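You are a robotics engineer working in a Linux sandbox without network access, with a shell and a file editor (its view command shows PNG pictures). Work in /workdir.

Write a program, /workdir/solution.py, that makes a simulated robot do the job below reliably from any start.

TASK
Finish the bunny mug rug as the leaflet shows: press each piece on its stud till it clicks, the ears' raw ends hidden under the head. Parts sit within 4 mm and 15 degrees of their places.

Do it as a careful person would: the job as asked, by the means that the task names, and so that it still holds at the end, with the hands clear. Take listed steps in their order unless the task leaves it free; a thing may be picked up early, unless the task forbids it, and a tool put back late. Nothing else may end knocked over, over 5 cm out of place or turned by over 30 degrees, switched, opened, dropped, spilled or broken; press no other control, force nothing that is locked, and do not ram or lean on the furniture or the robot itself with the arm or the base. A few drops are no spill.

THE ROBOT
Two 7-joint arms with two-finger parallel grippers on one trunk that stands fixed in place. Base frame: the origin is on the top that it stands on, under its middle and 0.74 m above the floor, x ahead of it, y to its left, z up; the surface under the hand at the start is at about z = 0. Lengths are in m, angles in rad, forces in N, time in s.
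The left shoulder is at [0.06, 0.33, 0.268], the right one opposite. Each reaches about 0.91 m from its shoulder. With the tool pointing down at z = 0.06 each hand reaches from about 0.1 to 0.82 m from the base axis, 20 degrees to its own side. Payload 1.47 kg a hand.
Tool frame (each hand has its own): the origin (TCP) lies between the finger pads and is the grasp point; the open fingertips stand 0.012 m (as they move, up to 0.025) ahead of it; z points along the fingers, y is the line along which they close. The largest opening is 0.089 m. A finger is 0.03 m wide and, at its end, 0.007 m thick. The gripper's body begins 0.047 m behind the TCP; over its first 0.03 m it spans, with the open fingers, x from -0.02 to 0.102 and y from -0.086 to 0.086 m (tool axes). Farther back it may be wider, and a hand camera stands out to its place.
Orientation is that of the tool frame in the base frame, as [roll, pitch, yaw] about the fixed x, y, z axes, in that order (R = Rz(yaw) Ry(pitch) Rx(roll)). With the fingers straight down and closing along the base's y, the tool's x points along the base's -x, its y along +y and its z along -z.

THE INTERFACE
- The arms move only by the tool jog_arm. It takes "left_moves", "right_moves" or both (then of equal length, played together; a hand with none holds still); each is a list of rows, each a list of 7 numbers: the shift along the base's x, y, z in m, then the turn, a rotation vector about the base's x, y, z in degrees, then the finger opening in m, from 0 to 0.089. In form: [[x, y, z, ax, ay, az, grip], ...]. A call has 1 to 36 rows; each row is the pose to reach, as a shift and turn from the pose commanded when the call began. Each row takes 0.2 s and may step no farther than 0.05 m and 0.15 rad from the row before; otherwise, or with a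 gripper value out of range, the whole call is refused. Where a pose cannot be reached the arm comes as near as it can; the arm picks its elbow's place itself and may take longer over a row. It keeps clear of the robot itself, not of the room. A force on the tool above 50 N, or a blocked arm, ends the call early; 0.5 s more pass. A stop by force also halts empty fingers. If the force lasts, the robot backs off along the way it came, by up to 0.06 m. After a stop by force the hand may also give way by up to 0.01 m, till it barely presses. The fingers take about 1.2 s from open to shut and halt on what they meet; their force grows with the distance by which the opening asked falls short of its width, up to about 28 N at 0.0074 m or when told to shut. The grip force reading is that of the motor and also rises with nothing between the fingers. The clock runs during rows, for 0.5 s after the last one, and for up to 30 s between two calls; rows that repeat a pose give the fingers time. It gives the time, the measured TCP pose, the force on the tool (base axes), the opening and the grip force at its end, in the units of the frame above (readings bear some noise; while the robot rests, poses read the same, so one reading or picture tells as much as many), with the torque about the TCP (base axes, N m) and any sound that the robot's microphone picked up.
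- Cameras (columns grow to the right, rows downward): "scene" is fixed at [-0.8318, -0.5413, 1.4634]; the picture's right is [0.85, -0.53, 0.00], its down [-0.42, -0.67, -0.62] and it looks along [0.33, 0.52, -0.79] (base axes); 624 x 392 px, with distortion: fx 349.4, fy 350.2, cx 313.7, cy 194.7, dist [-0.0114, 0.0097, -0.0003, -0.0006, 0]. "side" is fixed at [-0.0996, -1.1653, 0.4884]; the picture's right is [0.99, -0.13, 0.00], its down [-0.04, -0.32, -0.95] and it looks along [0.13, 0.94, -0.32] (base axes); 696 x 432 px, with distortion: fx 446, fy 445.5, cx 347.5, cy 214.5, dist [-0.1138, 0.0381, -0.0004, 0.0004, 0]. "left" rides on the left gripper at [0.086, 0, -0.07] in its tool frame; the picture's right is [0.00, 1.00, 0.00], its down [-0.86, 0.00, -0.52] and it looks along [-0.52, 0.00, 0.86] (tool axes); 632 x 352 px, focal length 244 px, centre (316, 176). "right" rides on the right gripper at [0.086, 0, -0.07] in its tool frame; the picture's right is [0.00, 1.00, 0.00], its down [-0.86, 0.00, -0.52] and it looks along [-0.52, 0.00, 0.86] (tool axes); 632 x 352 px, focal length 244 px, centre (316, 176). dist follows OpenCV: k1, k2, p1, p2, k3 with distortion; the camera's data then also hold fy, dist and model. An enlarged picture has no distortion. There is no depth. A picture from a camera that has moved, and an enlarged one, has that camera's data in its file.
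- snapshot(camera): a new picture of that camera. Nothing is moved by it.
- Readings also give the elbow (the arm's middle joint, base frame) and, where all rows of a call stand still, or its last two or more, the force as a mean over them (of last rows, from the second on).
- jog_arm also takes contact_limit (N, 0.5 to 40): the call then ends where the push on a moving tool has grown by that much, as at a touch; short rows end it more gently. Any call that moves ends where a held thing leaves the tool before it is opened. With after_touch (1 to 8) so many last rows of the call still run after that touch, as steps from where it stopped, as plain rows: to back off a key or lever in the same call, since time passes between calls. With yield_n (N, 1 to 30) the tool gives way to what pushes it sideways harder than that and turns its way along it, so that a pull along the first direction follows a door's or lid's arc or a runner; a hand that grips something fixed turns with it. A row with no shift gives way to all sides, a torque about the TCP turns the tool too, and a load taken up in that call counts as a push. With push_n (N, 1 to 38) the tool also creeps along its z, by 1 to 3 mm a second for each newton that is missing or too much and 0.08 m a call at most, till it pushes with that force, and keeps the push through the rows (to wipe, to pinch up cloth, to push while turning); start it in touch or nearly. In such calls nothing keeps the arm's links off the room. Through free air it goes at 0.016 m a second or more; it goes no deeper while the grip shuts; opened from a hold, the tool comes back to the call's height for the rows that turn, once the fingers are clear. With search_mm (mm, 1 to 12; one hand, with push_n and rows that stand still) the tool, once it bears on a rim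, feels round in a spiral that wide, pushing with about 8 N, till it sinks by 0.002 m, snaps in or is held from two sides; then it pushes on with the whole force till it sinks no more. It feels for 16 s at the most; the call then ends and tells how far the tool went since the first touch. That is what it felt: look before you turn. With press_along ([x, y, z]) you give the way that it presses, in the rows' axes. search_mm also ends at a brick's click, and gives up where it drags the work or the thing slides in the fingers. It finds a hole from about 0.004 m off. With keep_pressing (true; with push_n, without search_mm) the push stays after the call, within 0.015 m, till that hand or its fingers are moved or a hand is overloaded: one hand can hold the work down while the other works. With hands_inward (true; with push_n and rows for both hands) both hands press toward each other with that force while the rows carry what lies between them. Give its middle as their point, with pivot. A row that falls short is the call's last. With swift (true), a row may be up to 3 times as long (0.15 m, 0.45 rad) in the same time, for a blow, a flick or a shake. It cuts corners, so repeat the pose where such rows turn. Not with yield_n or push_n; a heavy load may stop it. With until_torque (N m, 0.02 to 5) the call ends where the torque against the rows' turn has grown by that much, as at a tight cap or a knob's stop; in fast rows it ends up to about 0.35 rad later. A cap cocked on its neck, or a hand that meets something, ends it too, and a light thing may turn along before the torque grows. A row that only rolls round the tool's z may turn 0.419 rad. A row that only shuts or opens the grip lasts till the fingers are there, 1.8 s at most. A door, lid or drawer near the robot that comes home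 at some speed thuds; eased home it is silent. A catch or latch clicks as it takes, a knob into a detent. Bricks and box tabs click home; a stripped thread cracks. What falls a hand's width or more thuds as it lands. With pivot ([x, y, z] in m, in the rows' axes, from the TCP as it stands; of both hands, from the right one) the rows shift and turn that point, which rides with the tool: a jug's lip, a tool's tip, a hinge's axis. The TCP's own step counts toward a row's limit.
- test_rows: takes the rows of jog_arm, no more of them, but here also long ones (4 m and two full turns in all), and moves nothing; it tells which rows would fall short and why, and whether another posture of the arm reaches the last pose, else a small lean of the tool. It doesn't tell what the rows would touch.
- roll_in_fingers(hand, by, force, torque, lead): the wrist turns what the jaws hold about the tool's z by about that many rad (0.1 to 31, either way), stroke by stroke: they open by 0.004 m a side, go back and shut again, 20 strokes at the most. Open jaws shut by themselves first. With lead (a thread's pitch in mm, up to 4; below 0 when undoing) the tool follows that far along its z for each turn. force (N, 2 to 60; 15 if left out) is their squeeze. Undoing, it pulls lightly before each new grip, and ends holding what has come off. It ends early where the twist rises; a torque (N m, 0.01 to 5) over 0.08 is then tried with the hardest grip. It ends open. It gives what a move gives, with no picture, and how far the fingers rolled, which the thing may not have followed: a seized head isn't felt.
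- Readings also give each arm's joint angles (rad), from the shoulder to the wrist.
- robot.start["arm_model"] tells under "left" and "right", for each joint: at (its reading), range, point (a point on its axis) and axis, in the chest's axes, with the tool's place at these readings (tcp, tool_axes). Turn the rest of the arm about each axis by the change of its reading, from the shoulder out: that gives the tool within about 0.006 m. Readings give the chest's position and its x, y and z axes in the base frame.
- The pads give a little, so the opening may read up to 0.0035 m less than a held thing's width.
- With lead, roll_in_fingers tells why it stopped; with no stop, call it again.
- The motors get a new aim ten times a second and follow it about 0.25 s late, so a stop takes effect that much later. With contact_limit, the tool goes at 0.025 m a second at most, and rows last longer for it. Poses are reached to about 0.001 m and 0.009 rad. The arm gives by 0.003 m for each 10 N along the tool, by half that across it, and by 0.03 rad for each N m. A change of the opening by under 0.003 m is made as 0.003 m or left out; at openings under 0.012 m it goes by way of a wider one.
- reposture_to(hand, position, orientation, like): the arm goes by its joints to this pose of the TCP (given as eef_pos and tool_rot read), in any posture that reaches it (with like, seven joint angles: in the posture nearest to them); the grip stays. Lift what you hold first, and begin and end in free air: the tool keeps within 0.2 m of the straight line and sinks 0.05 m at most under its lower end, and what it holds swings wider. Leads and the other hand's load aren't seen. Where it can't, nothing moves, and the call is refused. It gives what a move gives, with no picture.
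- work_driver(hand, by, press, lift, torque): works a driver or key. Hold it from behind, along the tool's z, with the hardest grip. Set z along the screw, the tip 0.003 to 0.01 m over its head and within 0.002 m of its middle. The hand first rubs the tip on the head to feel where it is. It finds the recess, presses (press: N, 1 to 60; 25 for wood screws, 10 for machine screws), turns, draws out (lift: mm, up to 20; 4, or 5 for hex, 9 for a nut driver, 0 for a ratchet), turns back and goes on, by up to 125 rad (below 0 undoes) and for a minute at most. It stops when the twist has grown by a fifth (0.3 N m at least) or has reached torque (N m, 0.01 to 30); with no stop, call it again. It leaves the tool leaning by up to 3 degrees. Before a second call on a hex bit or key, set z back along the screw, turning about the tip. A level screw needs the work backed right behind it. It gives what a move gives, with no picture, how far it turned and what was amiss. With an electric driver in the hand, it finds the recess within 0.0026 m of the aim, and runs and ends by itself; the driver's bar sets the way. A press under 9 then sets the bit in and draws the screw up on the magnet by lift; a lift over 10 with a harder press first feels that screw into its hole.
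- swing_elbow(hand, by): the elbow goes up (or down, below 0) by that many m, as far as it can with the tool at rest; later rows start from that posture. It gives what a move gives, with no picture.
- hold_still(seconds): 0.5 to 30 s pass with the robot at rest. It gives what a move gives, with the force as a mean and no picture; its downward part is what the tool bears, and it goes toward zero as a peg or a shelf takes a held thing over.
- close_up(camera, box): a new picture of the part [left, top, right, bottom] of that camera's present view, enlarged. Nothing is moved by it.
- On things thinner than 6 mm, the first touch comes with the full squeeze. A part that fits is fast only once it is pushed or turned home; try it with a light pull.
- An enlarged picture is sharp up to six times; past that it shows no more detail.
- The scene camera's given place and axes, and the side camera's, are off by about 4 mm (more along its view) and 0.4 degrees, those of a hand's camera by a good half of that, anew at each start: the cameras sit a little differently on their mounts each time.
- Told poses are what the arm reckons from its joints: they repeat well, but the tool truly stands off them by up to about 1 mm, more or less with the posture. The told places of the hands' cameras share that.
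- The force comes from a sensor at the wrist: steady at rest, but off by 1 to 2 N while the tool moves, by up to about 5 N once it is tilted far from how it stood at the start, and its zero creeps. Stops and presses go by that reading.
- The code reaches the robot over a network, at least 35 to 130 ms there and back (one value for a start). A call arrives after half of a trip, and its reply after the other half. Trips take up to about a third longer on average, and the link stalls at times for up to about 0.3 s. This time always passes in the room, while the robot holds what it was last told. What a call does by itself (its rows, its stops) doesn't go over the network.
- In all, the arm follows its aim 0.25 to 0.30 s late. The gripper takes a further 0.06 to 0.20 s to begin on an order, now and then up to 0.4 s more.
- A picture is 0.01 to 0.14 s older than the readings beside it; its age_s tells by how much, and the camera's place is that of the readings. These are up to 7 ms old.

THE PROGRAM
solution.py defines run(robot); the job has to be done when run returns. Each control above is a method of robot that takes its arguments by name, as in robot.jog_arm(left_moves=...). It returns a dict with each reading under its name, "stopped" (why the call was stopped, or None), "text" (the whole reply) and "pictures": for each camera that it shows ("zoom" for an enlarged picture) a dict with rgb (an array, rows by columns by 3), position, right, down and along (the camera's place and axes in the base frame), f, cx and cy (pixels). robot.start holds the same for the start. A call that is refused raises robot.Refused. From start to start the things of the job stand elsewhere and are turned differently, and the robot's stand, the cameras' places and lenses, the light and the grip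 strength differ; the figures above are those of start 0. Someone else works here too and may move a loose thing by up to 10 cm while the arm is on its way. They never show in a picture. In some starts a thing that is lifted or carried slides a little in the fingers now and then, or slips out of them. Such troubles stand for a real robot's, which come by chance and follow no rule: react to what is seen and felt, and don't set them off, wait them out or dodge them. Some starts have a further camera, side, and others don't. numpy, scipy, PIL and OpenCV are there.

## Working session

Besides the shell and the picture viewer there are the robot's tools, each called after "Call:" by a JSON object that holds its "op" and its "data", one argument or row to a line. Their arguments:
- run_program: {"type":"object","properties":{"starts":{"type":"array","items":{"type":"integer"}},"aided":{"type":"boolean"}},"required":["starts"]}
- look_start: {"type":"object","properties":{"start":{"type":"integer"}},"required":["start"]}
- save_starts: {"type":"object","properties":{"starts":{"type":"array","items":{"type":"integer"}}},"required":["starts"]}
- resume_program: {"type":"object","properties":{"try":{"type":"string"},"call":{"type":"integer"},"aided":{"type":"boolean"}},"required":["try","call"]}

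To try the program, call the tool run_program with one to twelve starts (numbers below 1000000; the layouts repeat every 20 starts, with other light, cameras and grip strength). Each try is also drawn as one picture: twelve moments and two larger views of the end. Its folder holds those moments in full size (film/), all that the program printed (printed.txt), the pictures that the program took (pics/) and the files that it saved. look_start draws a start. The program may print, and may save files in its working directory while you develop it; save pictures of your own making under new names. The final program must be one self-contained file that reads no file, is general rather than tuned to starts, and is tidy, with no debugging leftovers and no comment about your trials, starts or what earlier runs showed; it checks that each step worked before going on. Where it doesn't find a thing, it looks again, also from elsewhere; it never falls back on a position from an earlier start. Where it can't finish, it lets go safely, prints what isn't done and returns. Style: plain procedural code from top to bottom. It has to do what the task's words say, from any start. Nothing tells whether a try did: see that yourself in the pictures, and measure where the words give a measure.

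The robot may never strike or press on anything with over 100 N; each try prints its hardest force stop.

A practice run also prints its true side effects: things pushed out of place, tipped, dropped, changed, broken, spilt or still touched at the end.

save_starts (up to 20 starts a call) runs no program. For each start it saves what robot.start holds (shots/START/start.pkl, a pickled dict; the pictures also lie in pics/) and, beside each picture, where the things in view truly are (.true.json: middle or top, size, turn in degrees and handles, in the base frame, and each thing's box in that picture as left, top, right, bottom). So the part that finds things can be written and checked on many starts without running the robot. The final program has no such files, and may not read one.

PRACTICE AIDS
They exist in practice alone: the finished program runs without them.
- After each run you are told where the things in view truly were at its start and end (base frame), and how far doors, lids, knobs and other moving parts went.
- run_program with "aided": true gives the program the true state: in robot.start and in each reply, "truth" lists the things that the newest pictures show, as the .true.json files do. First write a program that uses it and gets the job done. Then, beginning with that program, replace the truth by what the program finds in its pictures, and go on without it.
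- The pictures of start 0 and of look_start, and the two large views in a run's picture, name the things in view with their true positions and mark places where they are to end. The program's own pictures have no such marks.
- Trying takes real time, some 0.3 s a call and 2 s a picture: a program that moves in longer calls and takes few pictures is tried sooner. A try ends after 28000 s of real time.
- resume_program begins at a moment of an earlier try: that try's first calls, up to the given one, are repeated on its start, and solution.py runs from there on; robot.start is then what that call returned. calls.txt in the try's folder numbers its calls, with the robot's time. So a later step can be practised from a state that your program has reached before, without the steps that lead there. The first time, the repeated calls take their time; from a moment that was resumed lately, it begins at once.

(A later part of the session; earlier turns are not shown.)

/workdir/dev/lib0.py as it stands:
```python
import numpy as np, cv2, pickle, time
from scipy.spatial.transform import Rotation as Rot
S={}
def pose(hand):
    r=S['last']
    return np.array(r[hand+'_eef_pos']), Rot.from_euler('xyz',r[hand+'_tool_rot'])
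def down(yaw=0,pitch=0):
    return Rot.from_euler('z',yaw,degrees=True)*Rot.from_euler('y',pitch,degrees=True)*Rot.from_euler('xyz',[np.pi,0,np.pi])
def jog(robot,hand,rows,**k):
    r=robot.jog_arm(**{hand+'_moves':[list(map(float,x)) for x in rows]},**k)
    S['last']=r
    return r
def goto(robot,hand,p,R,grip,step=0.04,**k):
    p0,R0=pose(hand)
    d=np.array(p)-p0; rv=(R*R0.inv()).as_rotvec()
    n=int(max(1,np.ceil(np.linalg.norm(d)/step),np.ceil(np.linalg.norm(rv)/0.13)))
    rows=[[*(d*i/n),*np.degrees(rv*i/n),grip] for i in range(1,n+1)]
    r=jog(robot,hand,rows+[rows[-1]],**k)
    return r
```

View /workdir/dev/v.png

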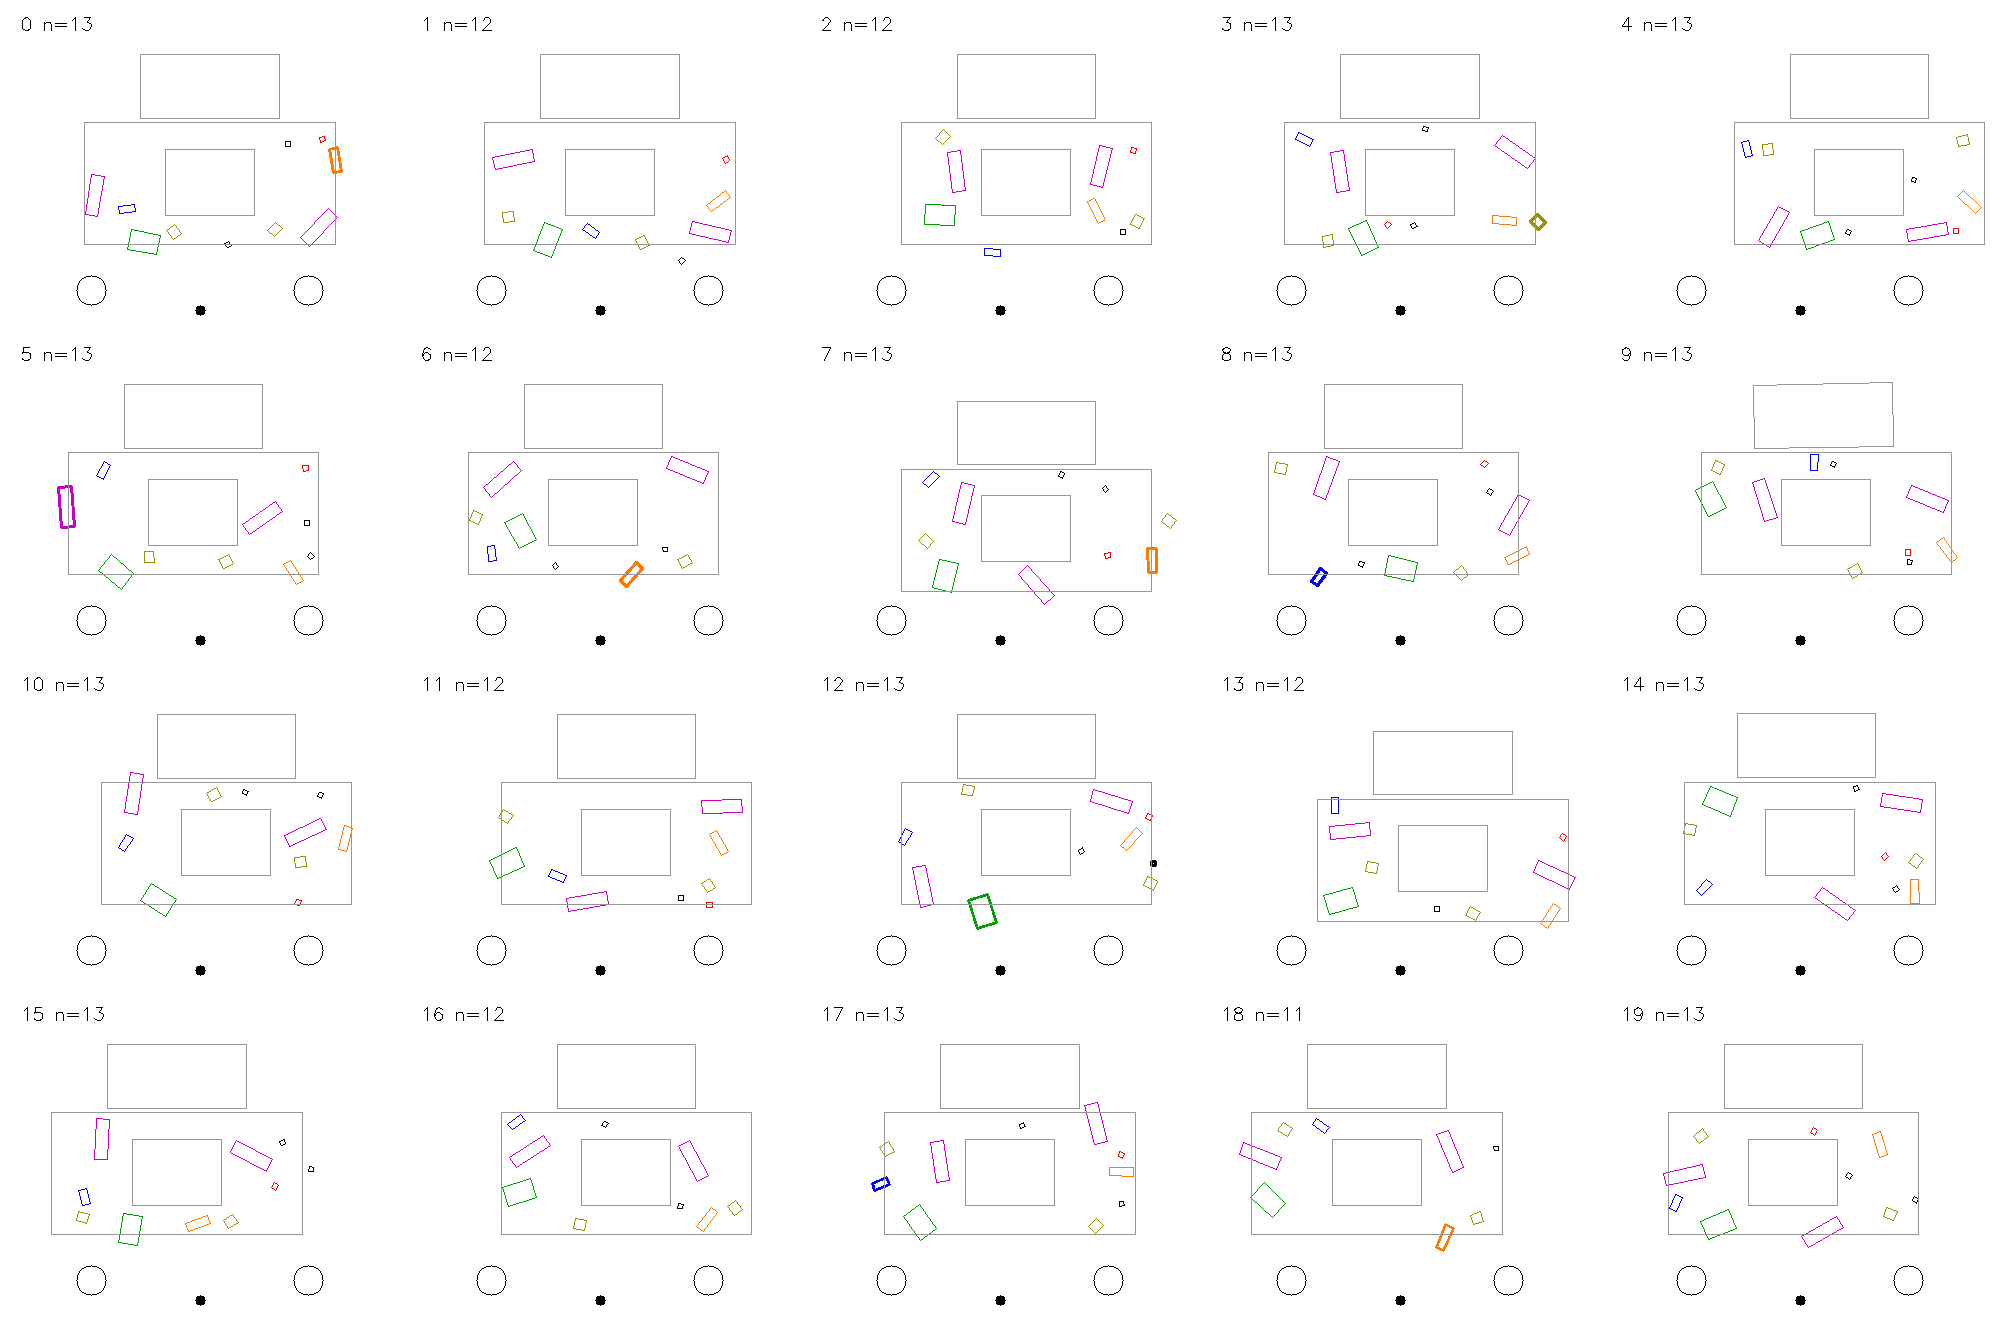

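Call:
{"op": "look_start", "data": {
  "start": 4
}}

```text
time_s: 0.0
left_eef_pos: [0.425, 0.1836, 0.2538]
left_tool_rot: [-3.141, 0.002, 3.14]
left_wrist_force: [0.0, 0.0, 0.0]
left_ft_torque: [0.0, 0.0, 0.0]
left_width: 0.0888
left_gripper_force: 0.1
left_joint angles: [0.67, -0.284, -0.262, 2.248, -0.079, 1.166, -2.693]
left_elbow: [0.0419, 0.361, 0.564]
right_eef_pos: [0.341, -0.193, 0.3388]
right_tool_rot: [-3.142, 0.0, -3.142]
right_wrist_force: [0.0, 0.0, 0.0]
right_ft_torque: [0.0, 0.0, 0.0]
right_width: 0.0888
right_gripper_force: 0.0
right_joint angles: [1.073, -0.642, -0.435, 2.227, -0.255, 1.511, -2.407]
right_elbow: [0.014, -0.4611, 0.5309]
chest position: [0.0001, 0.0001, 0.2679]
chest axes: [[1.0, 0.0004, 0.0], [-0.0004, 1.0, 0.0], [0.0, 0.0, 1.0]]
pictures: runs/004_start4/pics/000_scene.png, runs/004_start4/pics/000_right.png, runs/004_start4/pics/000_left.png, runs/004_start4/pics/000_side.png
```

View /workdir/runs/004_start4/pics/000_right.png

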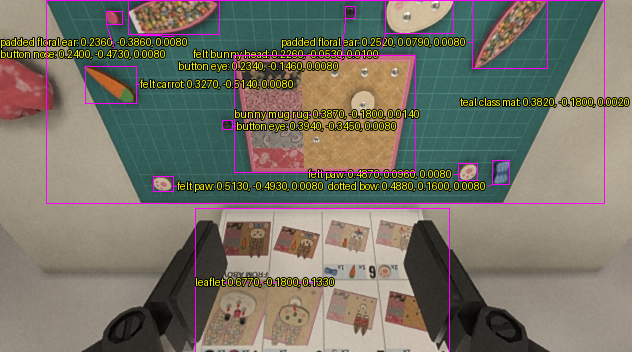

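```bash
cd /workdir; python3 -c "
import cv2,numpy as np
a=cv2.imread('shots/4/pics/000_side.png'); b=cv2.imread('shots/4/pics/000_scene.png'); c=cv2.imread('shots/7/pics/000_side.png');d=cv2.imread('shots/7/pics/000_scene.png')
r=lambda x:cv2.resize(x,(696,432))
cv2.imwrite('dev/v.png',np.vstack([np.hstack([r(a),r(b)]),np.hstack([r(c),r(d)])]))
"
```

```text
(no output)
```

View /workdir/dev/v.png

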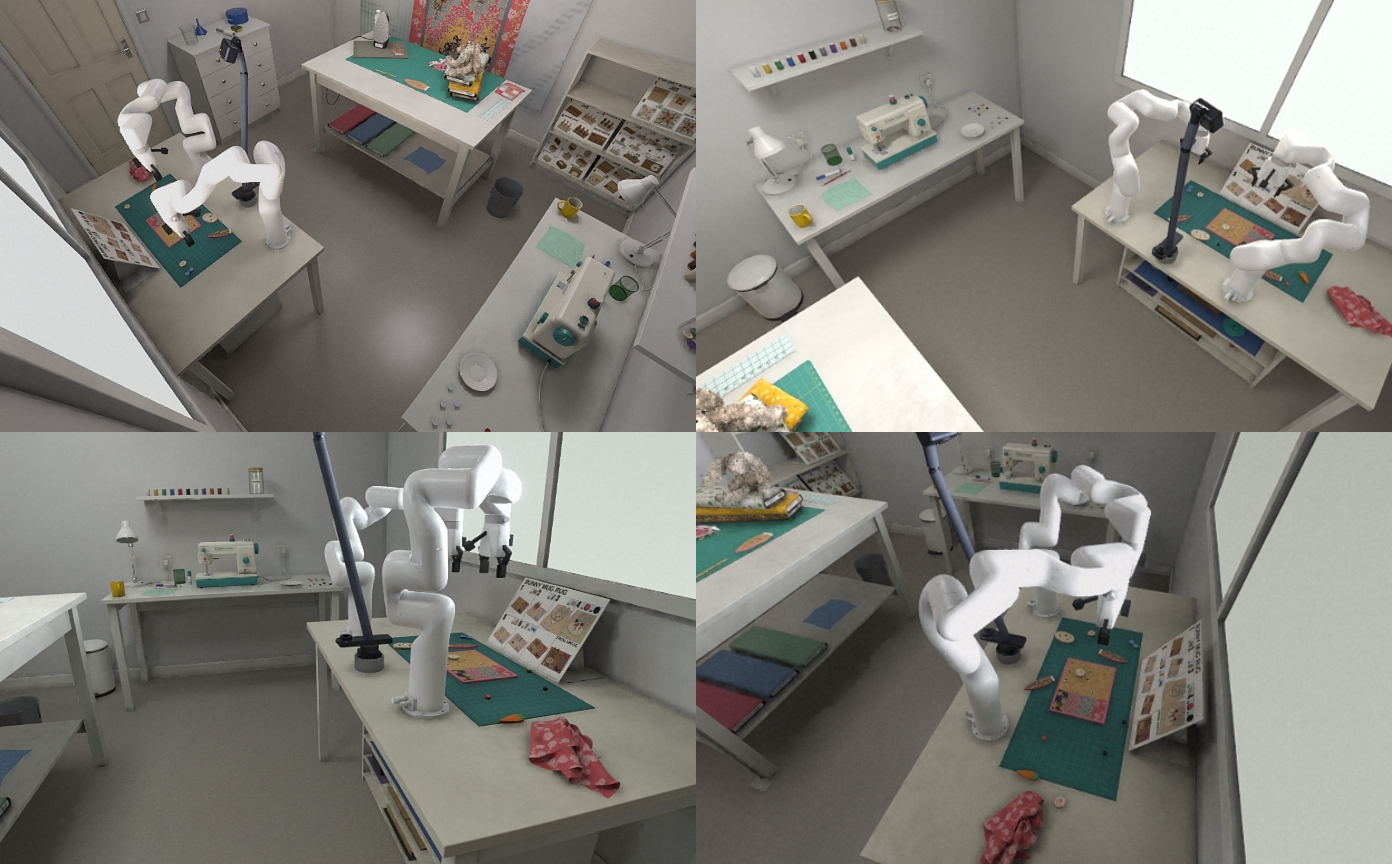

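```bash
cd /workdir; cat >> dev/lib0.py <<'EOF'
def project(p,X):
    d=np.asarray(X,float)-p['position']
    z=d@p['along']
    return np.stack([p['cx']+p['f']*(d@p['right'])/z,p['cy']+p['f']*(d@p['down'])/z],-1)
CAMR=np.array([[0,1,0],[-0.8567,0,-0.5158],[-0.5158,0,0.8567]])
def cam(hand):
    p,R=pose(hand); M=R.as_matrix()
    return dict(position=p+M@[0.086,0,-0.07],right=M@CAMR[0],down=M@CAMR[1],along=M@CAMR[2],f=244.2,cx=316,cy=176)
def zoom_at(robot,hand,X,k):
    u,v=project(cam(hand),X)
    w,h=632/k,352/k
    l=np.clip(u-w/2,0,632-w);t=np.clip(v-h/2,0,352-h)
    return robot.close_up(camera=hand,box=[int(l),int(t),int(l+w),int(t+h)])['pictures']['zoom']
def look_from(robot,hand,X,dist,yaw=0,pitch=31,grip=0.089,back=0.0):
    R=down(yaw,pitch)
    c=np.array(X)+[0,0,dist]+Rot.from_euler('z',yaw,degrees=True).apply([back,0,0])
    return goto(robot,hand,c-R.apply([0.086,0,-0.07]),R,grip)
EOF
cat dev/lib0.py > solution.py; cat >> solution.py <<'EOF'
def run(robot):
    S['last']=robot.start
    out=[]
    def rec(tag,hand,p):
        out.append(dict(tag=tag,hand=hand,pic=p,pos=S['last'][hand+'_eef_pos'],rot=S['last'][hand+'_tool_rot'],q=S['last'][hand+'_joint angles']))
    goto(robot,'left',[0.35,0.45,0.3],down(),0.089)
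    # calibration views of the rug
    X=np.array([0.387,-0.01,0.009])
    for yaw,pitch,dist,back in [(0,20,0.25,0),(0,0,0.2,-0.08),(-60,10,0.22,-0.04),(-120,10,0.22,-0.04),(-180,10,0.22,-0.04),(-240,10,0.22,-0.04),(-180,25,0.25,0),(-90,25,0.25,0),(0,25,0.25,0)]:
        if yaw==-180 and pitch==25 or yaw==-240: pass
        r=look_from(robot,'right',X,dist,yaw,pitch,back=back)
        print(yaw,r['stopped'],r['right_joint angles'],r['right_eef_pos'])
        robot.hold_still(seconds=0.5)
        S['last']=robot.hold_still(seconds=0.5)
        rec('rug','right',zoom_at(robot,'right',X,1.5))
    for X in ([0.33,0.03,0.009],[0.40,0.02,0.009],[0.35,0.04,0.02]):
        look_from(robot,'right',X,0.15,0,20)
        S['last']=robot.hold_still(seconds=0.5)
        rec('rugz','right',zoom_at(robot,'right',X,2))
    X=[0.35,0.04,0.015]
    look_from(robot,'right',X,0.11,0,-10,back=-0.15)
    S['last']=robot.hold_still(seconds=0.5)
    rec('rugo','right',zoom_at(robot,'right',X,6))
    rec('rugo','right',zoom_at(robot,'right',[0.305,0.04,0.01],6))
    for tag,X,k in [('carrot',[0.454,-0.411,0.013],3),('eye',[0.503,-0.267,0.013],6),('nose',[0.517,-0.371,0.013],6),('paw',[0.244,-0.227,0.013],4),('ear',[0.25,-0.36,0.013],1.8)]:
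        look_from(robot,'right',X,0.17,-45 if X[0]>0.3 else -180,15)
        S['last']=robot.hold_still(seconds=0.5)
        rec(tag,'right',zoom_at(robot,'right',X,k))
    goto(robot,'right',[0.35,-0.45,0.3],down(-90),0.089)
    for tag,X,k,yaw in [('ear',[0.347,0.319,0.013],1.8,90),('bow',[0.306,0.221,0.013],4,90),('head',[0.205,0.17,0.017],3,170),('paw',[0.237,0.078,0.013],4,170)]:
        look_from(robot,'left',X,0.17,yaw,15)
        S['last']=robot.hold_still(seconds=0.5)
        rec(tag,'left',zoom_at(robot,'left',X,k))
    pickle.dump(out,open('data.pkl','wb'))
EOF
```

```text
(no output)
```

Call:
{"op": "run_program", "data": {
  "starts": [0]
}}

```text
start 0: the program ran to its end; ended at 86 s after 78 calls; force stops 0; side effects: none; picture: runs/005_start0/film.png
truly, at the start (base frame, m): padded floral ear middle [0.347, 0.319, 0.008], turned 81.0 degrees; padded floral ear middle [0.25, -0.36, 0.008], turned -135.0 degrees; felt paw middle [0.237, 0.078, 0.008], turned -52.0 degrees; felt paw middle [0.244, -0.227, 0.008], turned -134.0 degrees; dotted bow middle [0.306, 0.221, 0.008], turned 98.0 degrees; felt carrot middle [0.454, -0.411, 0.008], turned 101.0 degrees; felt bunny head middle [0.205, 0.17, 0.01], turned 79.0 degrees; button eye middle [0.503, -0.267, 0.008], turned 88.0 degrees; button eye middle [0.199, -0.085, 0.008], turned 29.0 degrees; button nose middle [0.517, -0.371, 0.008], turned -160.0 degrees; bunny mug rug middle [0.387, -0.03, 0.014], turned -90.0 degrees; leaflet middle [0.677, -0.03, 0.133], turned -90.0 degrees; teal class mat middle [0.382, -0.03, 0.002], turned -90.0 degrees
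truly, at the end (base frame, m): padded floral ear middle [0.347, 0.319, 0.008], turned 81.0 degrees; padded floral ear middle [0.25, -0.36, 0.008], turned -135.0 degrees; felt paw middle [0.237, 0.078, 0.008], turned -52.0 degrees; felt paw middle [0.244, -0.227, 0.008], turned -134.0 degrees; dotted bow middle [0.306, 0.221, 0.008], turned 98.0 degrees; felt carrot middle [0.454, -0.411, 0.008], turned 101.0 degrees; felt bunny head middle [0.205, 0.17, 0.01], turned 79.0 degrees; button eye middle [0.503, -0.267, 0.008], turned 88.0 degrees; button eye middle [0.199, -0.085, 0.008], turned 29.0 degrees; button nose middle [0.517, -0.371, 0.008], turned -160.0 degrees; red fabric middle [0.314, -0.573, 0.021], its own corners [[0.376, -0.625, 0.014], [0.322, -0.479, 0.003], [0.314, -0.615, 0.045], [0.292, -0.732, 0.001]], 20% lying open; bunny mug rug middle [0.387, -0.03, 0.014], turned -90.0 degrees; teal class mat middle [0.382, -0.03, 0.002], turned -90.0 degrees
0 None [0.445, 0.391, 0.19, 1.705, 0.133, 1.342, -2.562] [0.4436, -0.0104, 0.163]
0 None [0.545, 0.094, 0.222, 2.203, -0.024, 0.852, -2.36] [0.3936, -0.0103, 0.1391]
-60 None [0.485, 0.031, 0.155, 2.269, 0.222, 0.833, -1.606] [0.4031, -0.0384, 0.1451]
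-120 None [0.482, -0.133, 0.258, 2.491, 0.145, 0.618, -0.415] [0.3699, -0.0381, 0.1452]
-180 None [0.398, -0.08, 0.473, 2.414, -0.157, 0.684, 0.991] [0.3552, -0.0097, 0.1455]
-240 None [0.443, 0.154, 0.482, 2.117, -0.279, 0.976, 2.136] [0.3704, 0.0184, 0.1452]
-180 None [0.485, -0.206, 0.483, 2.543, -0.483, 0.586, 1.353] [0.3388, -0.0094, 0.1594]
-90 None [1.382, -0.267, -0.81, 2.553, 0.335, 0.559, -1.271] [0.3869, -0.0591, 0.1595]
0 None [1.21, 0.564, -0.782, 1.63, 0.557, 1.545, -2.855] [0.4359, -0.0099, 0.1581]
```

```bash
cd /workdir; cat > dev/vis.py <<'EOF'
import cv2,numpy as np
def montage(ims,cols,path='/workdir/dev/v.png',scale=1,rgb=True):
    h=max(i.shape[0] for i in ims);w=max(i.shape[1] for i in ims)
    rows=-(-len(ims)//cols)
    M=np.zeros((rows*h,cols*w,3),np.uint8)
    for k,i in enumerate(ims):
        if i.ndim==2:i=np.dstack([i]*3)
        M[k//cols*h:k//cols*h+i.shape[0],k%cols*w:k%cols*w+i.shape[1]]=np.clip(i,0,255)
    if scale!=1:M=cv2.resize(M,None,fx=scale,fy=scale,interpolation=cv2.INTER_AREA)
    cv2.imwrite(path,M[...,::-1] if rgb else M)
EOF
python3 -c "
import sys; sys.path.insert(0,'dev')
from vis import *
import pickle
D=pickle.load(open('runs/005_start0/data.pkl','rb'))
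montage([d['pic']['rgb'] for d in D[9:]],3)
montage([d['pic']['rgb'] for d in D[:9]],3,'dev/v2.png',0.7)
"
```

```text
(no output)
```

View /workdir/dev/v.png

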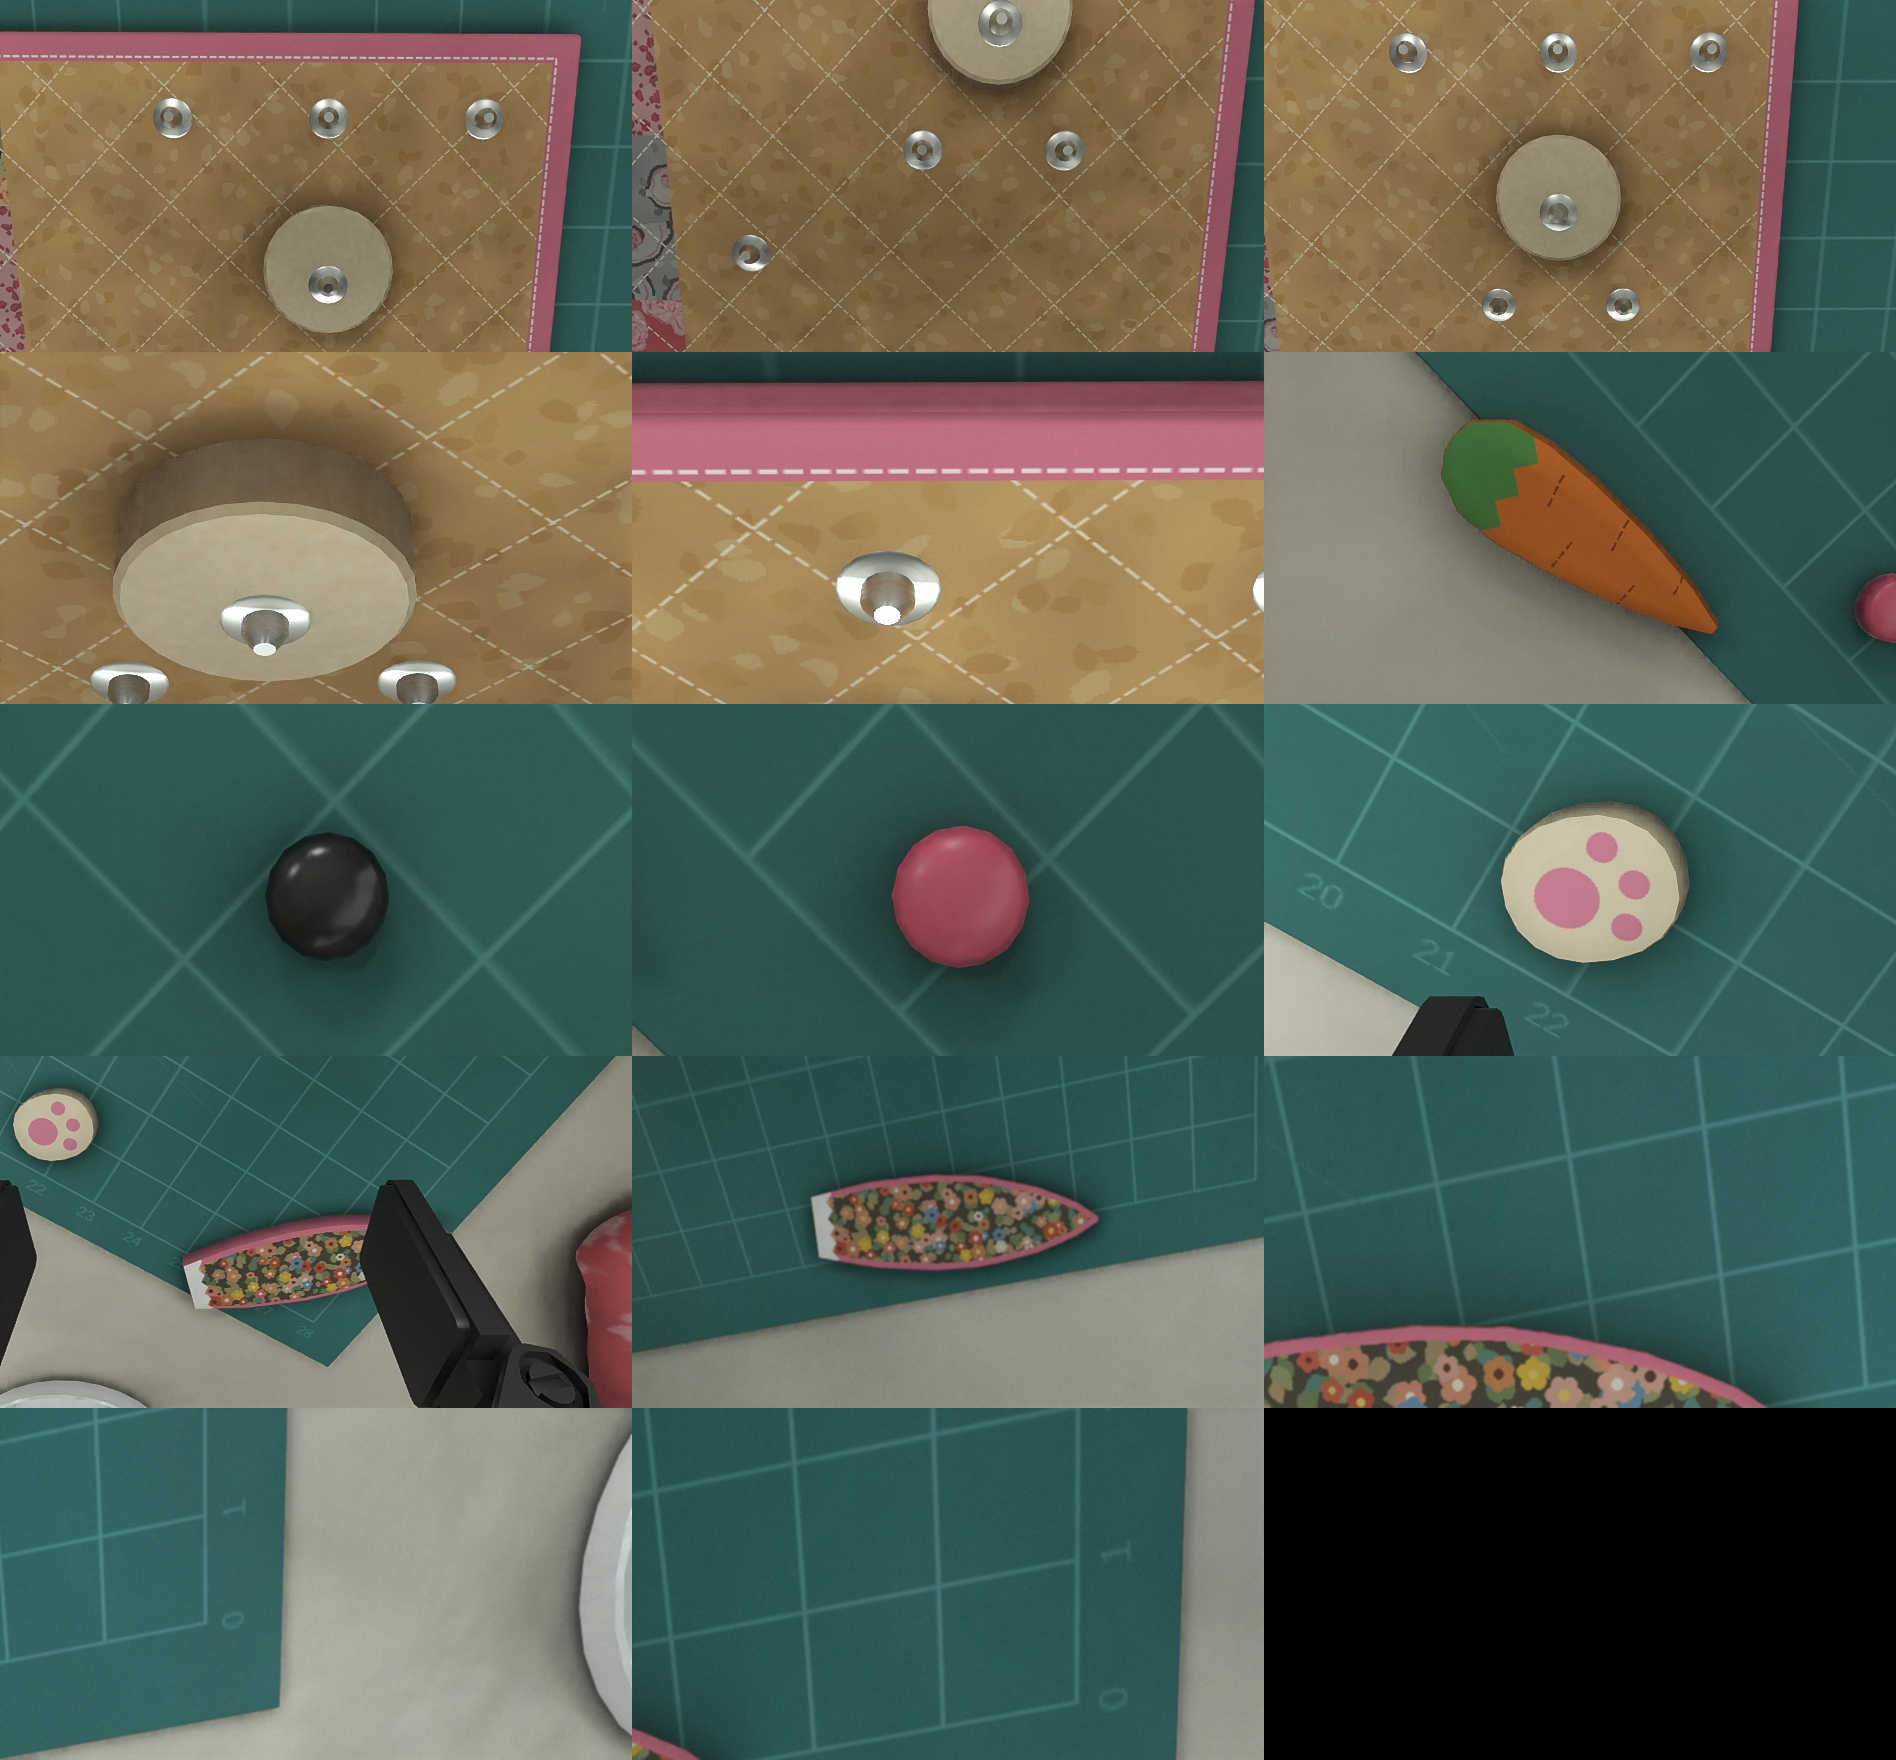

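View /workdir/dev/v2.png

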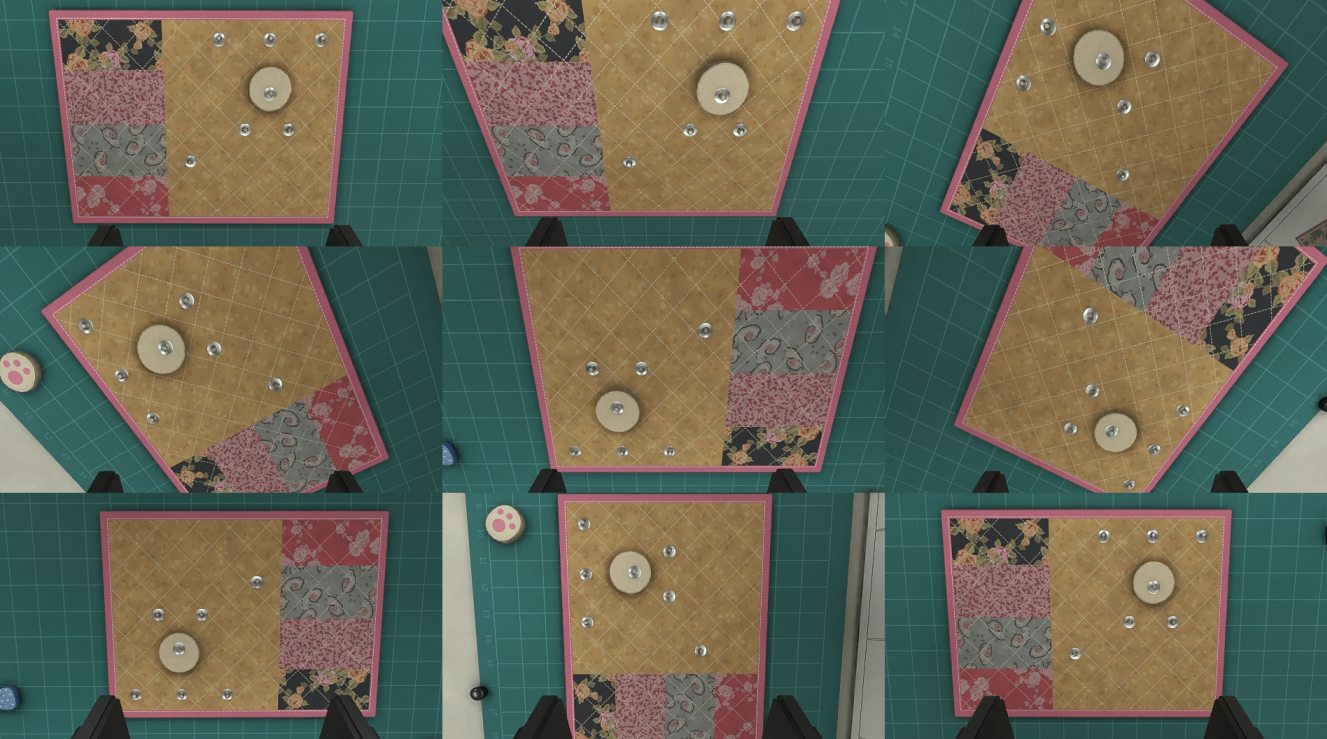

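```bash
cd /workdir; cat > dev/geo.py <<'EOF'
import numpy as np, cv2
from scipy.spatial.transform import Rotation as Rot
from scipy.optimize import least_squares
def fixed(p,fix):
    A=np.array([p['right'],p['down'],p['along']],float)
    A=Rot.from_matrix(A.T).as_matrix()
    q=dict(p); q['position']=p['position']+A@fix[:3]
    B=A@Rot.from_rotvec(fix[3:]).as_matrix()
    q['right'],q['down'],q['along']=B.T
    return q
def project(p,X):
    d=np.asarray(X,float)-p['position']
    z=d@p['along']
    return np.stack([p['cx']-.5+p['f']*(d@p['right'])/z,p['cy']-.5+p['f']*(d@p['down'])/z],-1)
def backproject(p,uv,z):
    uv=np.asarray(uv,float)
    d=(uv[...,:1]-p['cx']+.5)/p['f']*p['right']+(uv[...,1:]-p['cy']+.5)/p['f']*p['down']+p['along']
    return p['position']+d*((z-p['position'][2])/d[...,2])[...,None]
def grid(c,yaw,half,res):
    # picture: up = +u, left = +v
    u=np.arange(half[0],-half[0]-res/2,-res); v=np.arange(half[1],-half[1]-res/2,-res)
    U,V=np.meshgrid(u,v,indexing='ij')
    return np.stack([c[0]+U*np.cos(yaw)-V*np.sin(yaw),c[1]+U*np.sin(yaw)+V*np.cos(yaw),0*U+c[2]],-1)
def ortho(p,G):
    uv=project(p,G).astype(np.float32)
    return cv2.remap(p['rgb'],uv[...,0],uv[...,1],cv2.INTER_LINEAR)
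EOF
cat > dev/cal0.py <<'EOF'
import sys; sys.path.insert(0,'/workdir/dev')
from geo import *; from vis import *
import pickle
D=pickle.load(open('runs/005_start0/data.pkl','rb'))
P=[d['pic'] for d in D[:12]]
fix=np.zeros(6); z=0.009; res=0.0005
for it in range(3):
    G=grid([0.387,-0.03,z],0,(0.11,0.145),res)
    O=[ortho(fixed(p,fix),G) for p in P]
    g=[cv2.GaussianBlur(o.astype(np.float32),(0,0),0.8)-cv2.GaussianBlur(o.astype(np.float32),(0,0),5) for o in O]
    obs=[]
    h=16;s=18 if it==0 else 4
    for i in range(42,G.shape[0]-42,24):
        for j in range(42,G.shape[1]-42,24):
            if np.hypot(*(G[i,j,:2]-[0.355,0.036]))<0.036: continue
            T=g[8][i-h:i+h+1,j-h:j+h+1]
            for k in range(len(P)):
                if k==8 or (O[k][i-h-s:i+h+s+1,j-h-s:j+h+s+1].sum(-1)==0).any(): continue
                m=cv2.matchTemplate(g[k][i-h-s:i+h+s+1,j-h-s:j+h+s+1],T,cv2.TM_CCOEFF_NORMED)
                a,b=np.unravel_index(m.argmax(),m.shape)
                if m.max()<0.7 or min(a,b)==0 or max(a,b)==2*s: continue
                da=(m[a-1,b]-m[a+1,b])/(2*(m[a-1,b]-2*m[a,b]+m[a+1,b])); db=(m[a,b-1]-m[a,b+1])/(2*(m[a,b-1]-2*m[a,b]+m[a,b+1]))
                X=G[i,j]-np.array([a+da-s,b+db-s,0])*res
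                obs.append([k,*project(fixed(P[8],fix),G[i,j]),*project(fixed(P[k],fix),X)])
    obs=np.array(obs)
    def f(x):
        r=np.zeros((len(obs),2))
        for k in range(len(P)):
            m=obs[:,0]==k
            r[m]=(backproject(fixed(P[8],x[:6]),obs[m,1:3],x[6])-backproject(fixed(P[k],x[:6]),obs[m,3:5],x[6]))[:,:2]
        return r.ravel()*1000
    o=least_squares(f,[*fix,z],loss='soft_l1',f_scale=0.2,x_scale=0.001)
    fix,z=o.x[:6],o.x[6]
    print(len(obs),np.round(o.x*1000,2),np.median(abs(o.fun)))
    r=o.fun.reshape(-1,2)
for k in range(len(P)):
    m=obs[:,0]==k
    if m.any(): print(k,m.sum(),np.median(r[m],0).round(2),r[m].std(0).round(2))
np.save('dev/fix0r.npy',fix)
G=grid([0.387,-0.03,z],0,(0.11,0.145),0.00025)
montage([np.median([ortho(fixed(P[k],fix),G) for k in (0,6,8)],0)],1)
EOF
python3 dev/cal0.py
```

```text
2057 [-1.58 -2.94 -0.05 -0.82  0.65  5.37  9.19] 0.08723570406442283
2199 [-1.57 -2.94  0.04 -0.75  0.64  4.99  9.21] 0.08401623190349566
2197 [-1.56 -2.93  0.05 -0.74  0.64  4.94  9.21] 0.08400466858893632
0 280 [0.07 0.09] [0.05 0.04]
1 252 [-0.01  0.07] [0.11 0.08]
2 232 [-0.05  0.18] [0.06 0.06]
3 221 [0.06 0.01] [0.08 0.07]
4 261 [ 0.01 -0.06] [0.14 0.11]
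5 211 [-0.09  0.09] [0.09 0.11]
6 277 [-0.05  0.06] [0.08 0.11]
7 251 [0.24 0.03] [0.07 0.08]
9 54 [0.13 0.41] [0.11 0.09]
10 85 [-0.05 -0.25] [0.07 0.07]
11 73 [0.06 0.27] [0.09 0.11]
```

View /workdir/dev/v.png

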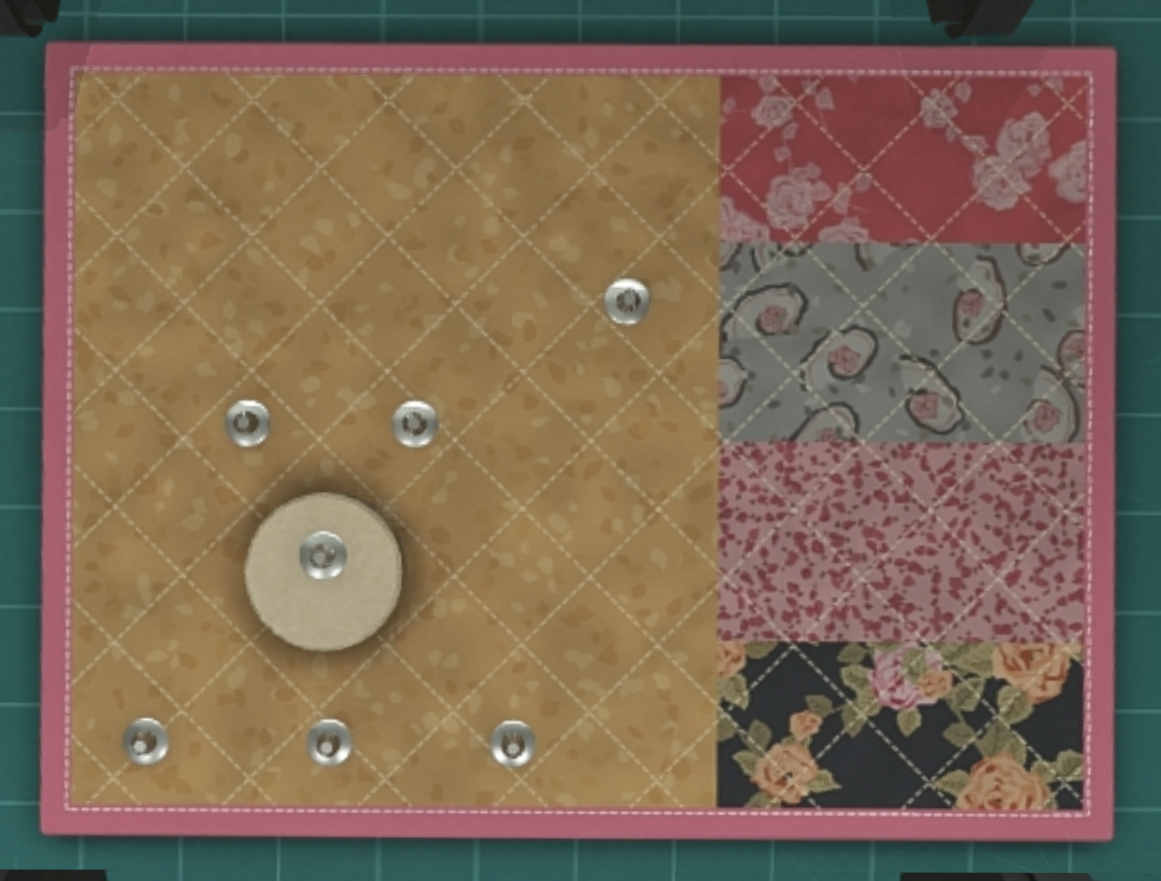

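```bash
cd /workdir; cat dev/lib0.py > solution.py; cat >> solution.py <<'EOF'
def short(r,hand):
    return r['stopped'],r['time_s'],r[hand+'_eef_pos'],r[hand+'_tool_rot'],r[hand+'_joint angles'],r[hand+'_wrist_force'],r[hand+'_width']
def rep(robot,hand,p,R,like=None):
    k={} if like is None else dict(like=like)
    try:
        r=robot.reposture_to(hand=hand,position=list(map(float,p)),orientation=list(map(float,R.as_euler('xyz'))),**k)
        S['last']=r; print('rep',short(r,hand)); return r
    except robot.Refused as e: print('refused',e)
def run(robot):
    S['last']=robot.start
    out=[]
    def rec(tag,hand,p):
        out.append(dict(tag=tag,hand=hand,pic=p,pos=S['last'][hand+'_eef_pos'],rot=S['last'][hand+'_tool_rot'],q=S['last'][hand+'_joint angles']))
    p,R=pose('right')
    for tgt,yaw in (([0.3,-0.1,0.03],0),([0.15,-0.25,0.03],-180),([0.1,0.0,0.03],0),([0.4,0,0.03],90),([0.4,0,0.03],45)):
        r=robot.test_rows(right_moves=[[*map(float,np.array(tgt)-p),0,0,yaw,0.05]])
        print(tgt,yaw,{k:v for k,v in r.items() if k!='truth'})
    r=rep(robot,'left',[0.15,0.68,0.3],down(-100),[-1.3,-0.3,0,2.2,0,1.2,0])
    print(r['text'])
    for tag,X,k,yaw in [('bow',[0.306,0.221,0.013],5,-90),('head',[0.205,0.17,0.017],3,-90),('paw',[0.237,0.078,0.013],5,-120),('ear',[0.347,0.319,0.013],2.1,-90)]:
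        look_from(robot,'right',X,0.19,yaw,20)
        S['last']=robot.hold_still(seconds=0.5)
        print(short(S['last'],'right'))
        rec(tag,'right',zoom_at(robot,'right',X,k))
        if tag=='head':
            look_from(robot,'right',X,0.12,yaw,0,back=-0.12)
            S['last']=robot.hold_still(seconds=0.5)
            rec(tag+'o','right',zoom_at(robot,'right',X,3))
    rep(robot,'right',[0.45,-0.22,0.15],down(-120),[0.3,0,0,2,0,1.2,0])
    for w in (0.089,0.06,0.04,0.02,0.0):
        goto(robot,'right',[0.45,-0.22,0.04],down(-120),w)
        jog(robot,'right',[[0,0,0,0,0,0,w]]*4)
        r=jog(robot,'right',[[0,0,-0.002*i,0,0,0,w] for i in range(1,18)],contact_limit=3)
        print(w,short(r,'right'))
        if w==0.089: print(r['text'])
        S['last']=r=robot.hold_still(seconds=0.5);print(w,short(r,'right'))
        r=jog(robot,'right',[[0,0,0.01,0,0,0,w]]*3);print(w,short(r,'right'))
    # fingers seen from the side by the other hand
    goto(robot,'right',[0.35,-0.1,0.15],down(-90),0.024)
    r=rep(robot,'left',[0.35,0.13,0.15],Rot.from_euler('x',-50,degrees=True)*down(-90),[0.6,0,0,2,0,1.2,0])
    S['last']=robot.hold_still(seconds=0.5)
    rec('fing','left',robot.snapshot(camera='left')['pictures']['left'])
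    goto(robot,'right',[0.35,-0.1,0.15],down(-180),0.024)
    S['last']=robot.hold_still(seconds=0.5)
    rec('fing','left',zoom_at(robot,'left',[0.35,-0.1,0.16],3))
    out[-1]['other']=pose('right')[0]
    pickle.dump(out,open('data.pkl','wb'))
EOF
```

```text
(no output)
```

Call:
{"op": "run_program", "data": {
  "starts": [0],
  "aided": true
}}

```text
start 0: the program ran to its end; ended at 69 s after 54 calls; force stops 0; side effects: none; picture: runs/006_start0/film.png
truly, at the start (base frame, m): padded floral ear middle [0.347, 0.319, 0.008], turned 81.0 degrees; padded floral ear middle [0.25, -0.36, 0.008], turned -135.0 degrees; felt paw middle [0.237, 0.078, 0.008], turned -52.0 degrees; felt paw middle [0.244, -0.227, 0.008], turned -134.0 degrees; dotted bow middle [0.306, 0.221, 0.008], turned 98.0 degrees; felt carrot middle [0.454, -0.411, 0.008], turned 101.0 degrees; felt bunny head middle [0.205, 0.17, 0.01], turned 79.0 degrees; button eye middle [0.503, -0.267, 0.008], turned 88.0 degrees; button eye middle [0.199, -0.085, 0.008], turned 29.0 degrees; button nose middle [0.517, -0.371, 0.008], turned -160.0 degrees; bunny mug rug middle [0.387, -0.03, 0.014], turned -90.0 degrees; leaflet middle [0.677, -0.03, 0.133], turned -90.0 degrees; teal class mat middle [0.382, -0.03, 0.002], turned -90.0 degrees
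truly, at the end (base frame, m): padded floral ear middle [0.347, 0.319, 0.008], turned 81.0 degrees; padded floral ear middle [0.25, -0.36, 0.008], turned -135.0 degrees; felt paw middle [0.237, 0.078, 0.008], turned -52.0 degrees; felt paw middle [0.244, -0.227, 0.008], turned -134.0 degrees; dotted bow middle [0.306, 0.221, 0.008], turned 98.0 degrees; felt carrot middle [0.454, -0.411, 0.008], turned 101.0 degrees; felt bunny head middle [0.205, 0.17, 0.01], turned 79.0 degrees; button eye middle [0.503, -0.267, 0.008], turned 88.0 degrees; button eye middle [0.199, -0.085, 0.008], turned 29.0 degrees; button nose middle [0.517, -0.371, 0.008], turned -160.0 degrees; bunny mug rug middle [0.387, -0.03, 0.014], turned -90.0 degrees; teal class mat middle [0.382, -0.03, 0.002], turned -90.0 degrees; leaflet middle [0.677, -0.03, 0.133], turned -90.0 degrees
88)
0.06 ("stopped in row 10 (right hand): the force on the tool changed by as much as was asked; the commanded pose now lies on the row's line, as far along as the tool got", 35.1, [0.4503, -0.2205, 0.024], [3.142, 0.0, 1.051], [0.661, 0.216, -0.367, 2.485, 0.175, 0.461, -0.904], [-0.2, -0.1, 1.1], 0.0599)
0.06 (None, 36.1, [0.4503, -0.2205, 0.0241], [3.142, 0.0, 1.051], [0.661, 0.216, -0.368, 2.485, 0.173, 0.459, -0.904], [-0.2, 0.0, 0.7], 0.0599)
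0.06 (None, 37.5, [0.4498, -0.2203, 0.0336], [3.14, 0.0, 1.051], [0.67, 0.185, -0.379, 2.487, 0.145, 0.485, -0.883], [0.1, -0.2, 0.1], 0.0599)
0.04 ("stopped in row 9 (right hand): the force on the tool changed by as much as was asked; the commanded pose now lies on the row's line, as far along as the tool got", 42.2, [0.4502, -0.2199, 0.027], [-3.141, 0.0, 1.042], [0.661, 0.206, -0.368, 2.485, 0.162, 0.469, -0.885], [0.3, 0.0, 0.6], 0.04)
0.04 (None, 43.2, [0.45, -0.2199, 0.027], [-3.141, 0.0, 1.042], [0.661, 0.206, -0.368, 2.485, 0.162, 0.468, -0.885], [0.2, -0.2, 0.6], 0.04)
0.04 (None, 44.5, [0.4495, -0.2201, 0.0366], [-3.141, 0.0, 1.042], [0.668, 0.175, -0.379, 2.487, 0.134, 0.496, -0.864], [0.2, -0.2, -0.1], 0.04)
0.02 ("stopped in row 8 (right hand): the force on the tool changed by as much as was asked; the commanded pose now lies on the row's line, as far along as the tool got", 49.1, [0.4508, -0.2198, 0.0282], [-3.142, 0.0, 1.051], [0.656, 0.204, -0.363, 2.482, 0.157, 0.473, -0.892], [-0.1, -0.3, 0.8], 0.02)
0.02 (None, 50.1, [0.4508, -0.2198, 0.0282], [-3.142, 0.0, 1.051], [0.656, 0.204, -0.363, 2.482, 0.157, 0.473, -0.892], [-0.1, -0.3, 0.4], 0.02)
0.02 (None, 51.4, [0.4507, -0.2201, 0.0378], [-3.142, 0.0, 1.051], [0.661, 0.173, -0.374, 2.484, 0.129, 0.501, -0.871], [0.1, -0.2, -0.1], 0.02)
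0.0 ("stopped in row 9 (right hand): the force on the tool changed by as much as was asked; the commanded pose now lies on the row's line, as far along as the tool got", 56.1, [0.4504, -0.2199, 0.0272], [-3.142, 0.0, 1.051], [0.651, 0.206, -0.358, 2.484, 0.157, 0.469, -0.89], [-0.1, -0.1, 0.9], 0.0)
0.0 (None, 57.2, [0.4504, -0.2199, 0.0272], [-3.142, 0.0, 1.051], [0.651, 0.206, -0.358, 2.485, 0.157, 0.469, -0.89], [0.1, -0.3, 0.6], 0.0)
0.0 (None, 58.4, [0.4499, -0.2198, 0.037], [3.14, 0.0, 1.051], [0.658, 0.173, -0.368, 2.487, 0.129, 0.497, -0.869], [0.1, -0.2, 0.3], 0.0)
rep (None, 63.4, [0.3501, 0.1299, 0.1507], [3.138, 0.871, 1.564], [0.876, -0.417, -0.672, 2.8, 0.993, 0.724, 1.0], [0.2, 0.6, -0.3], 0.0888)
```

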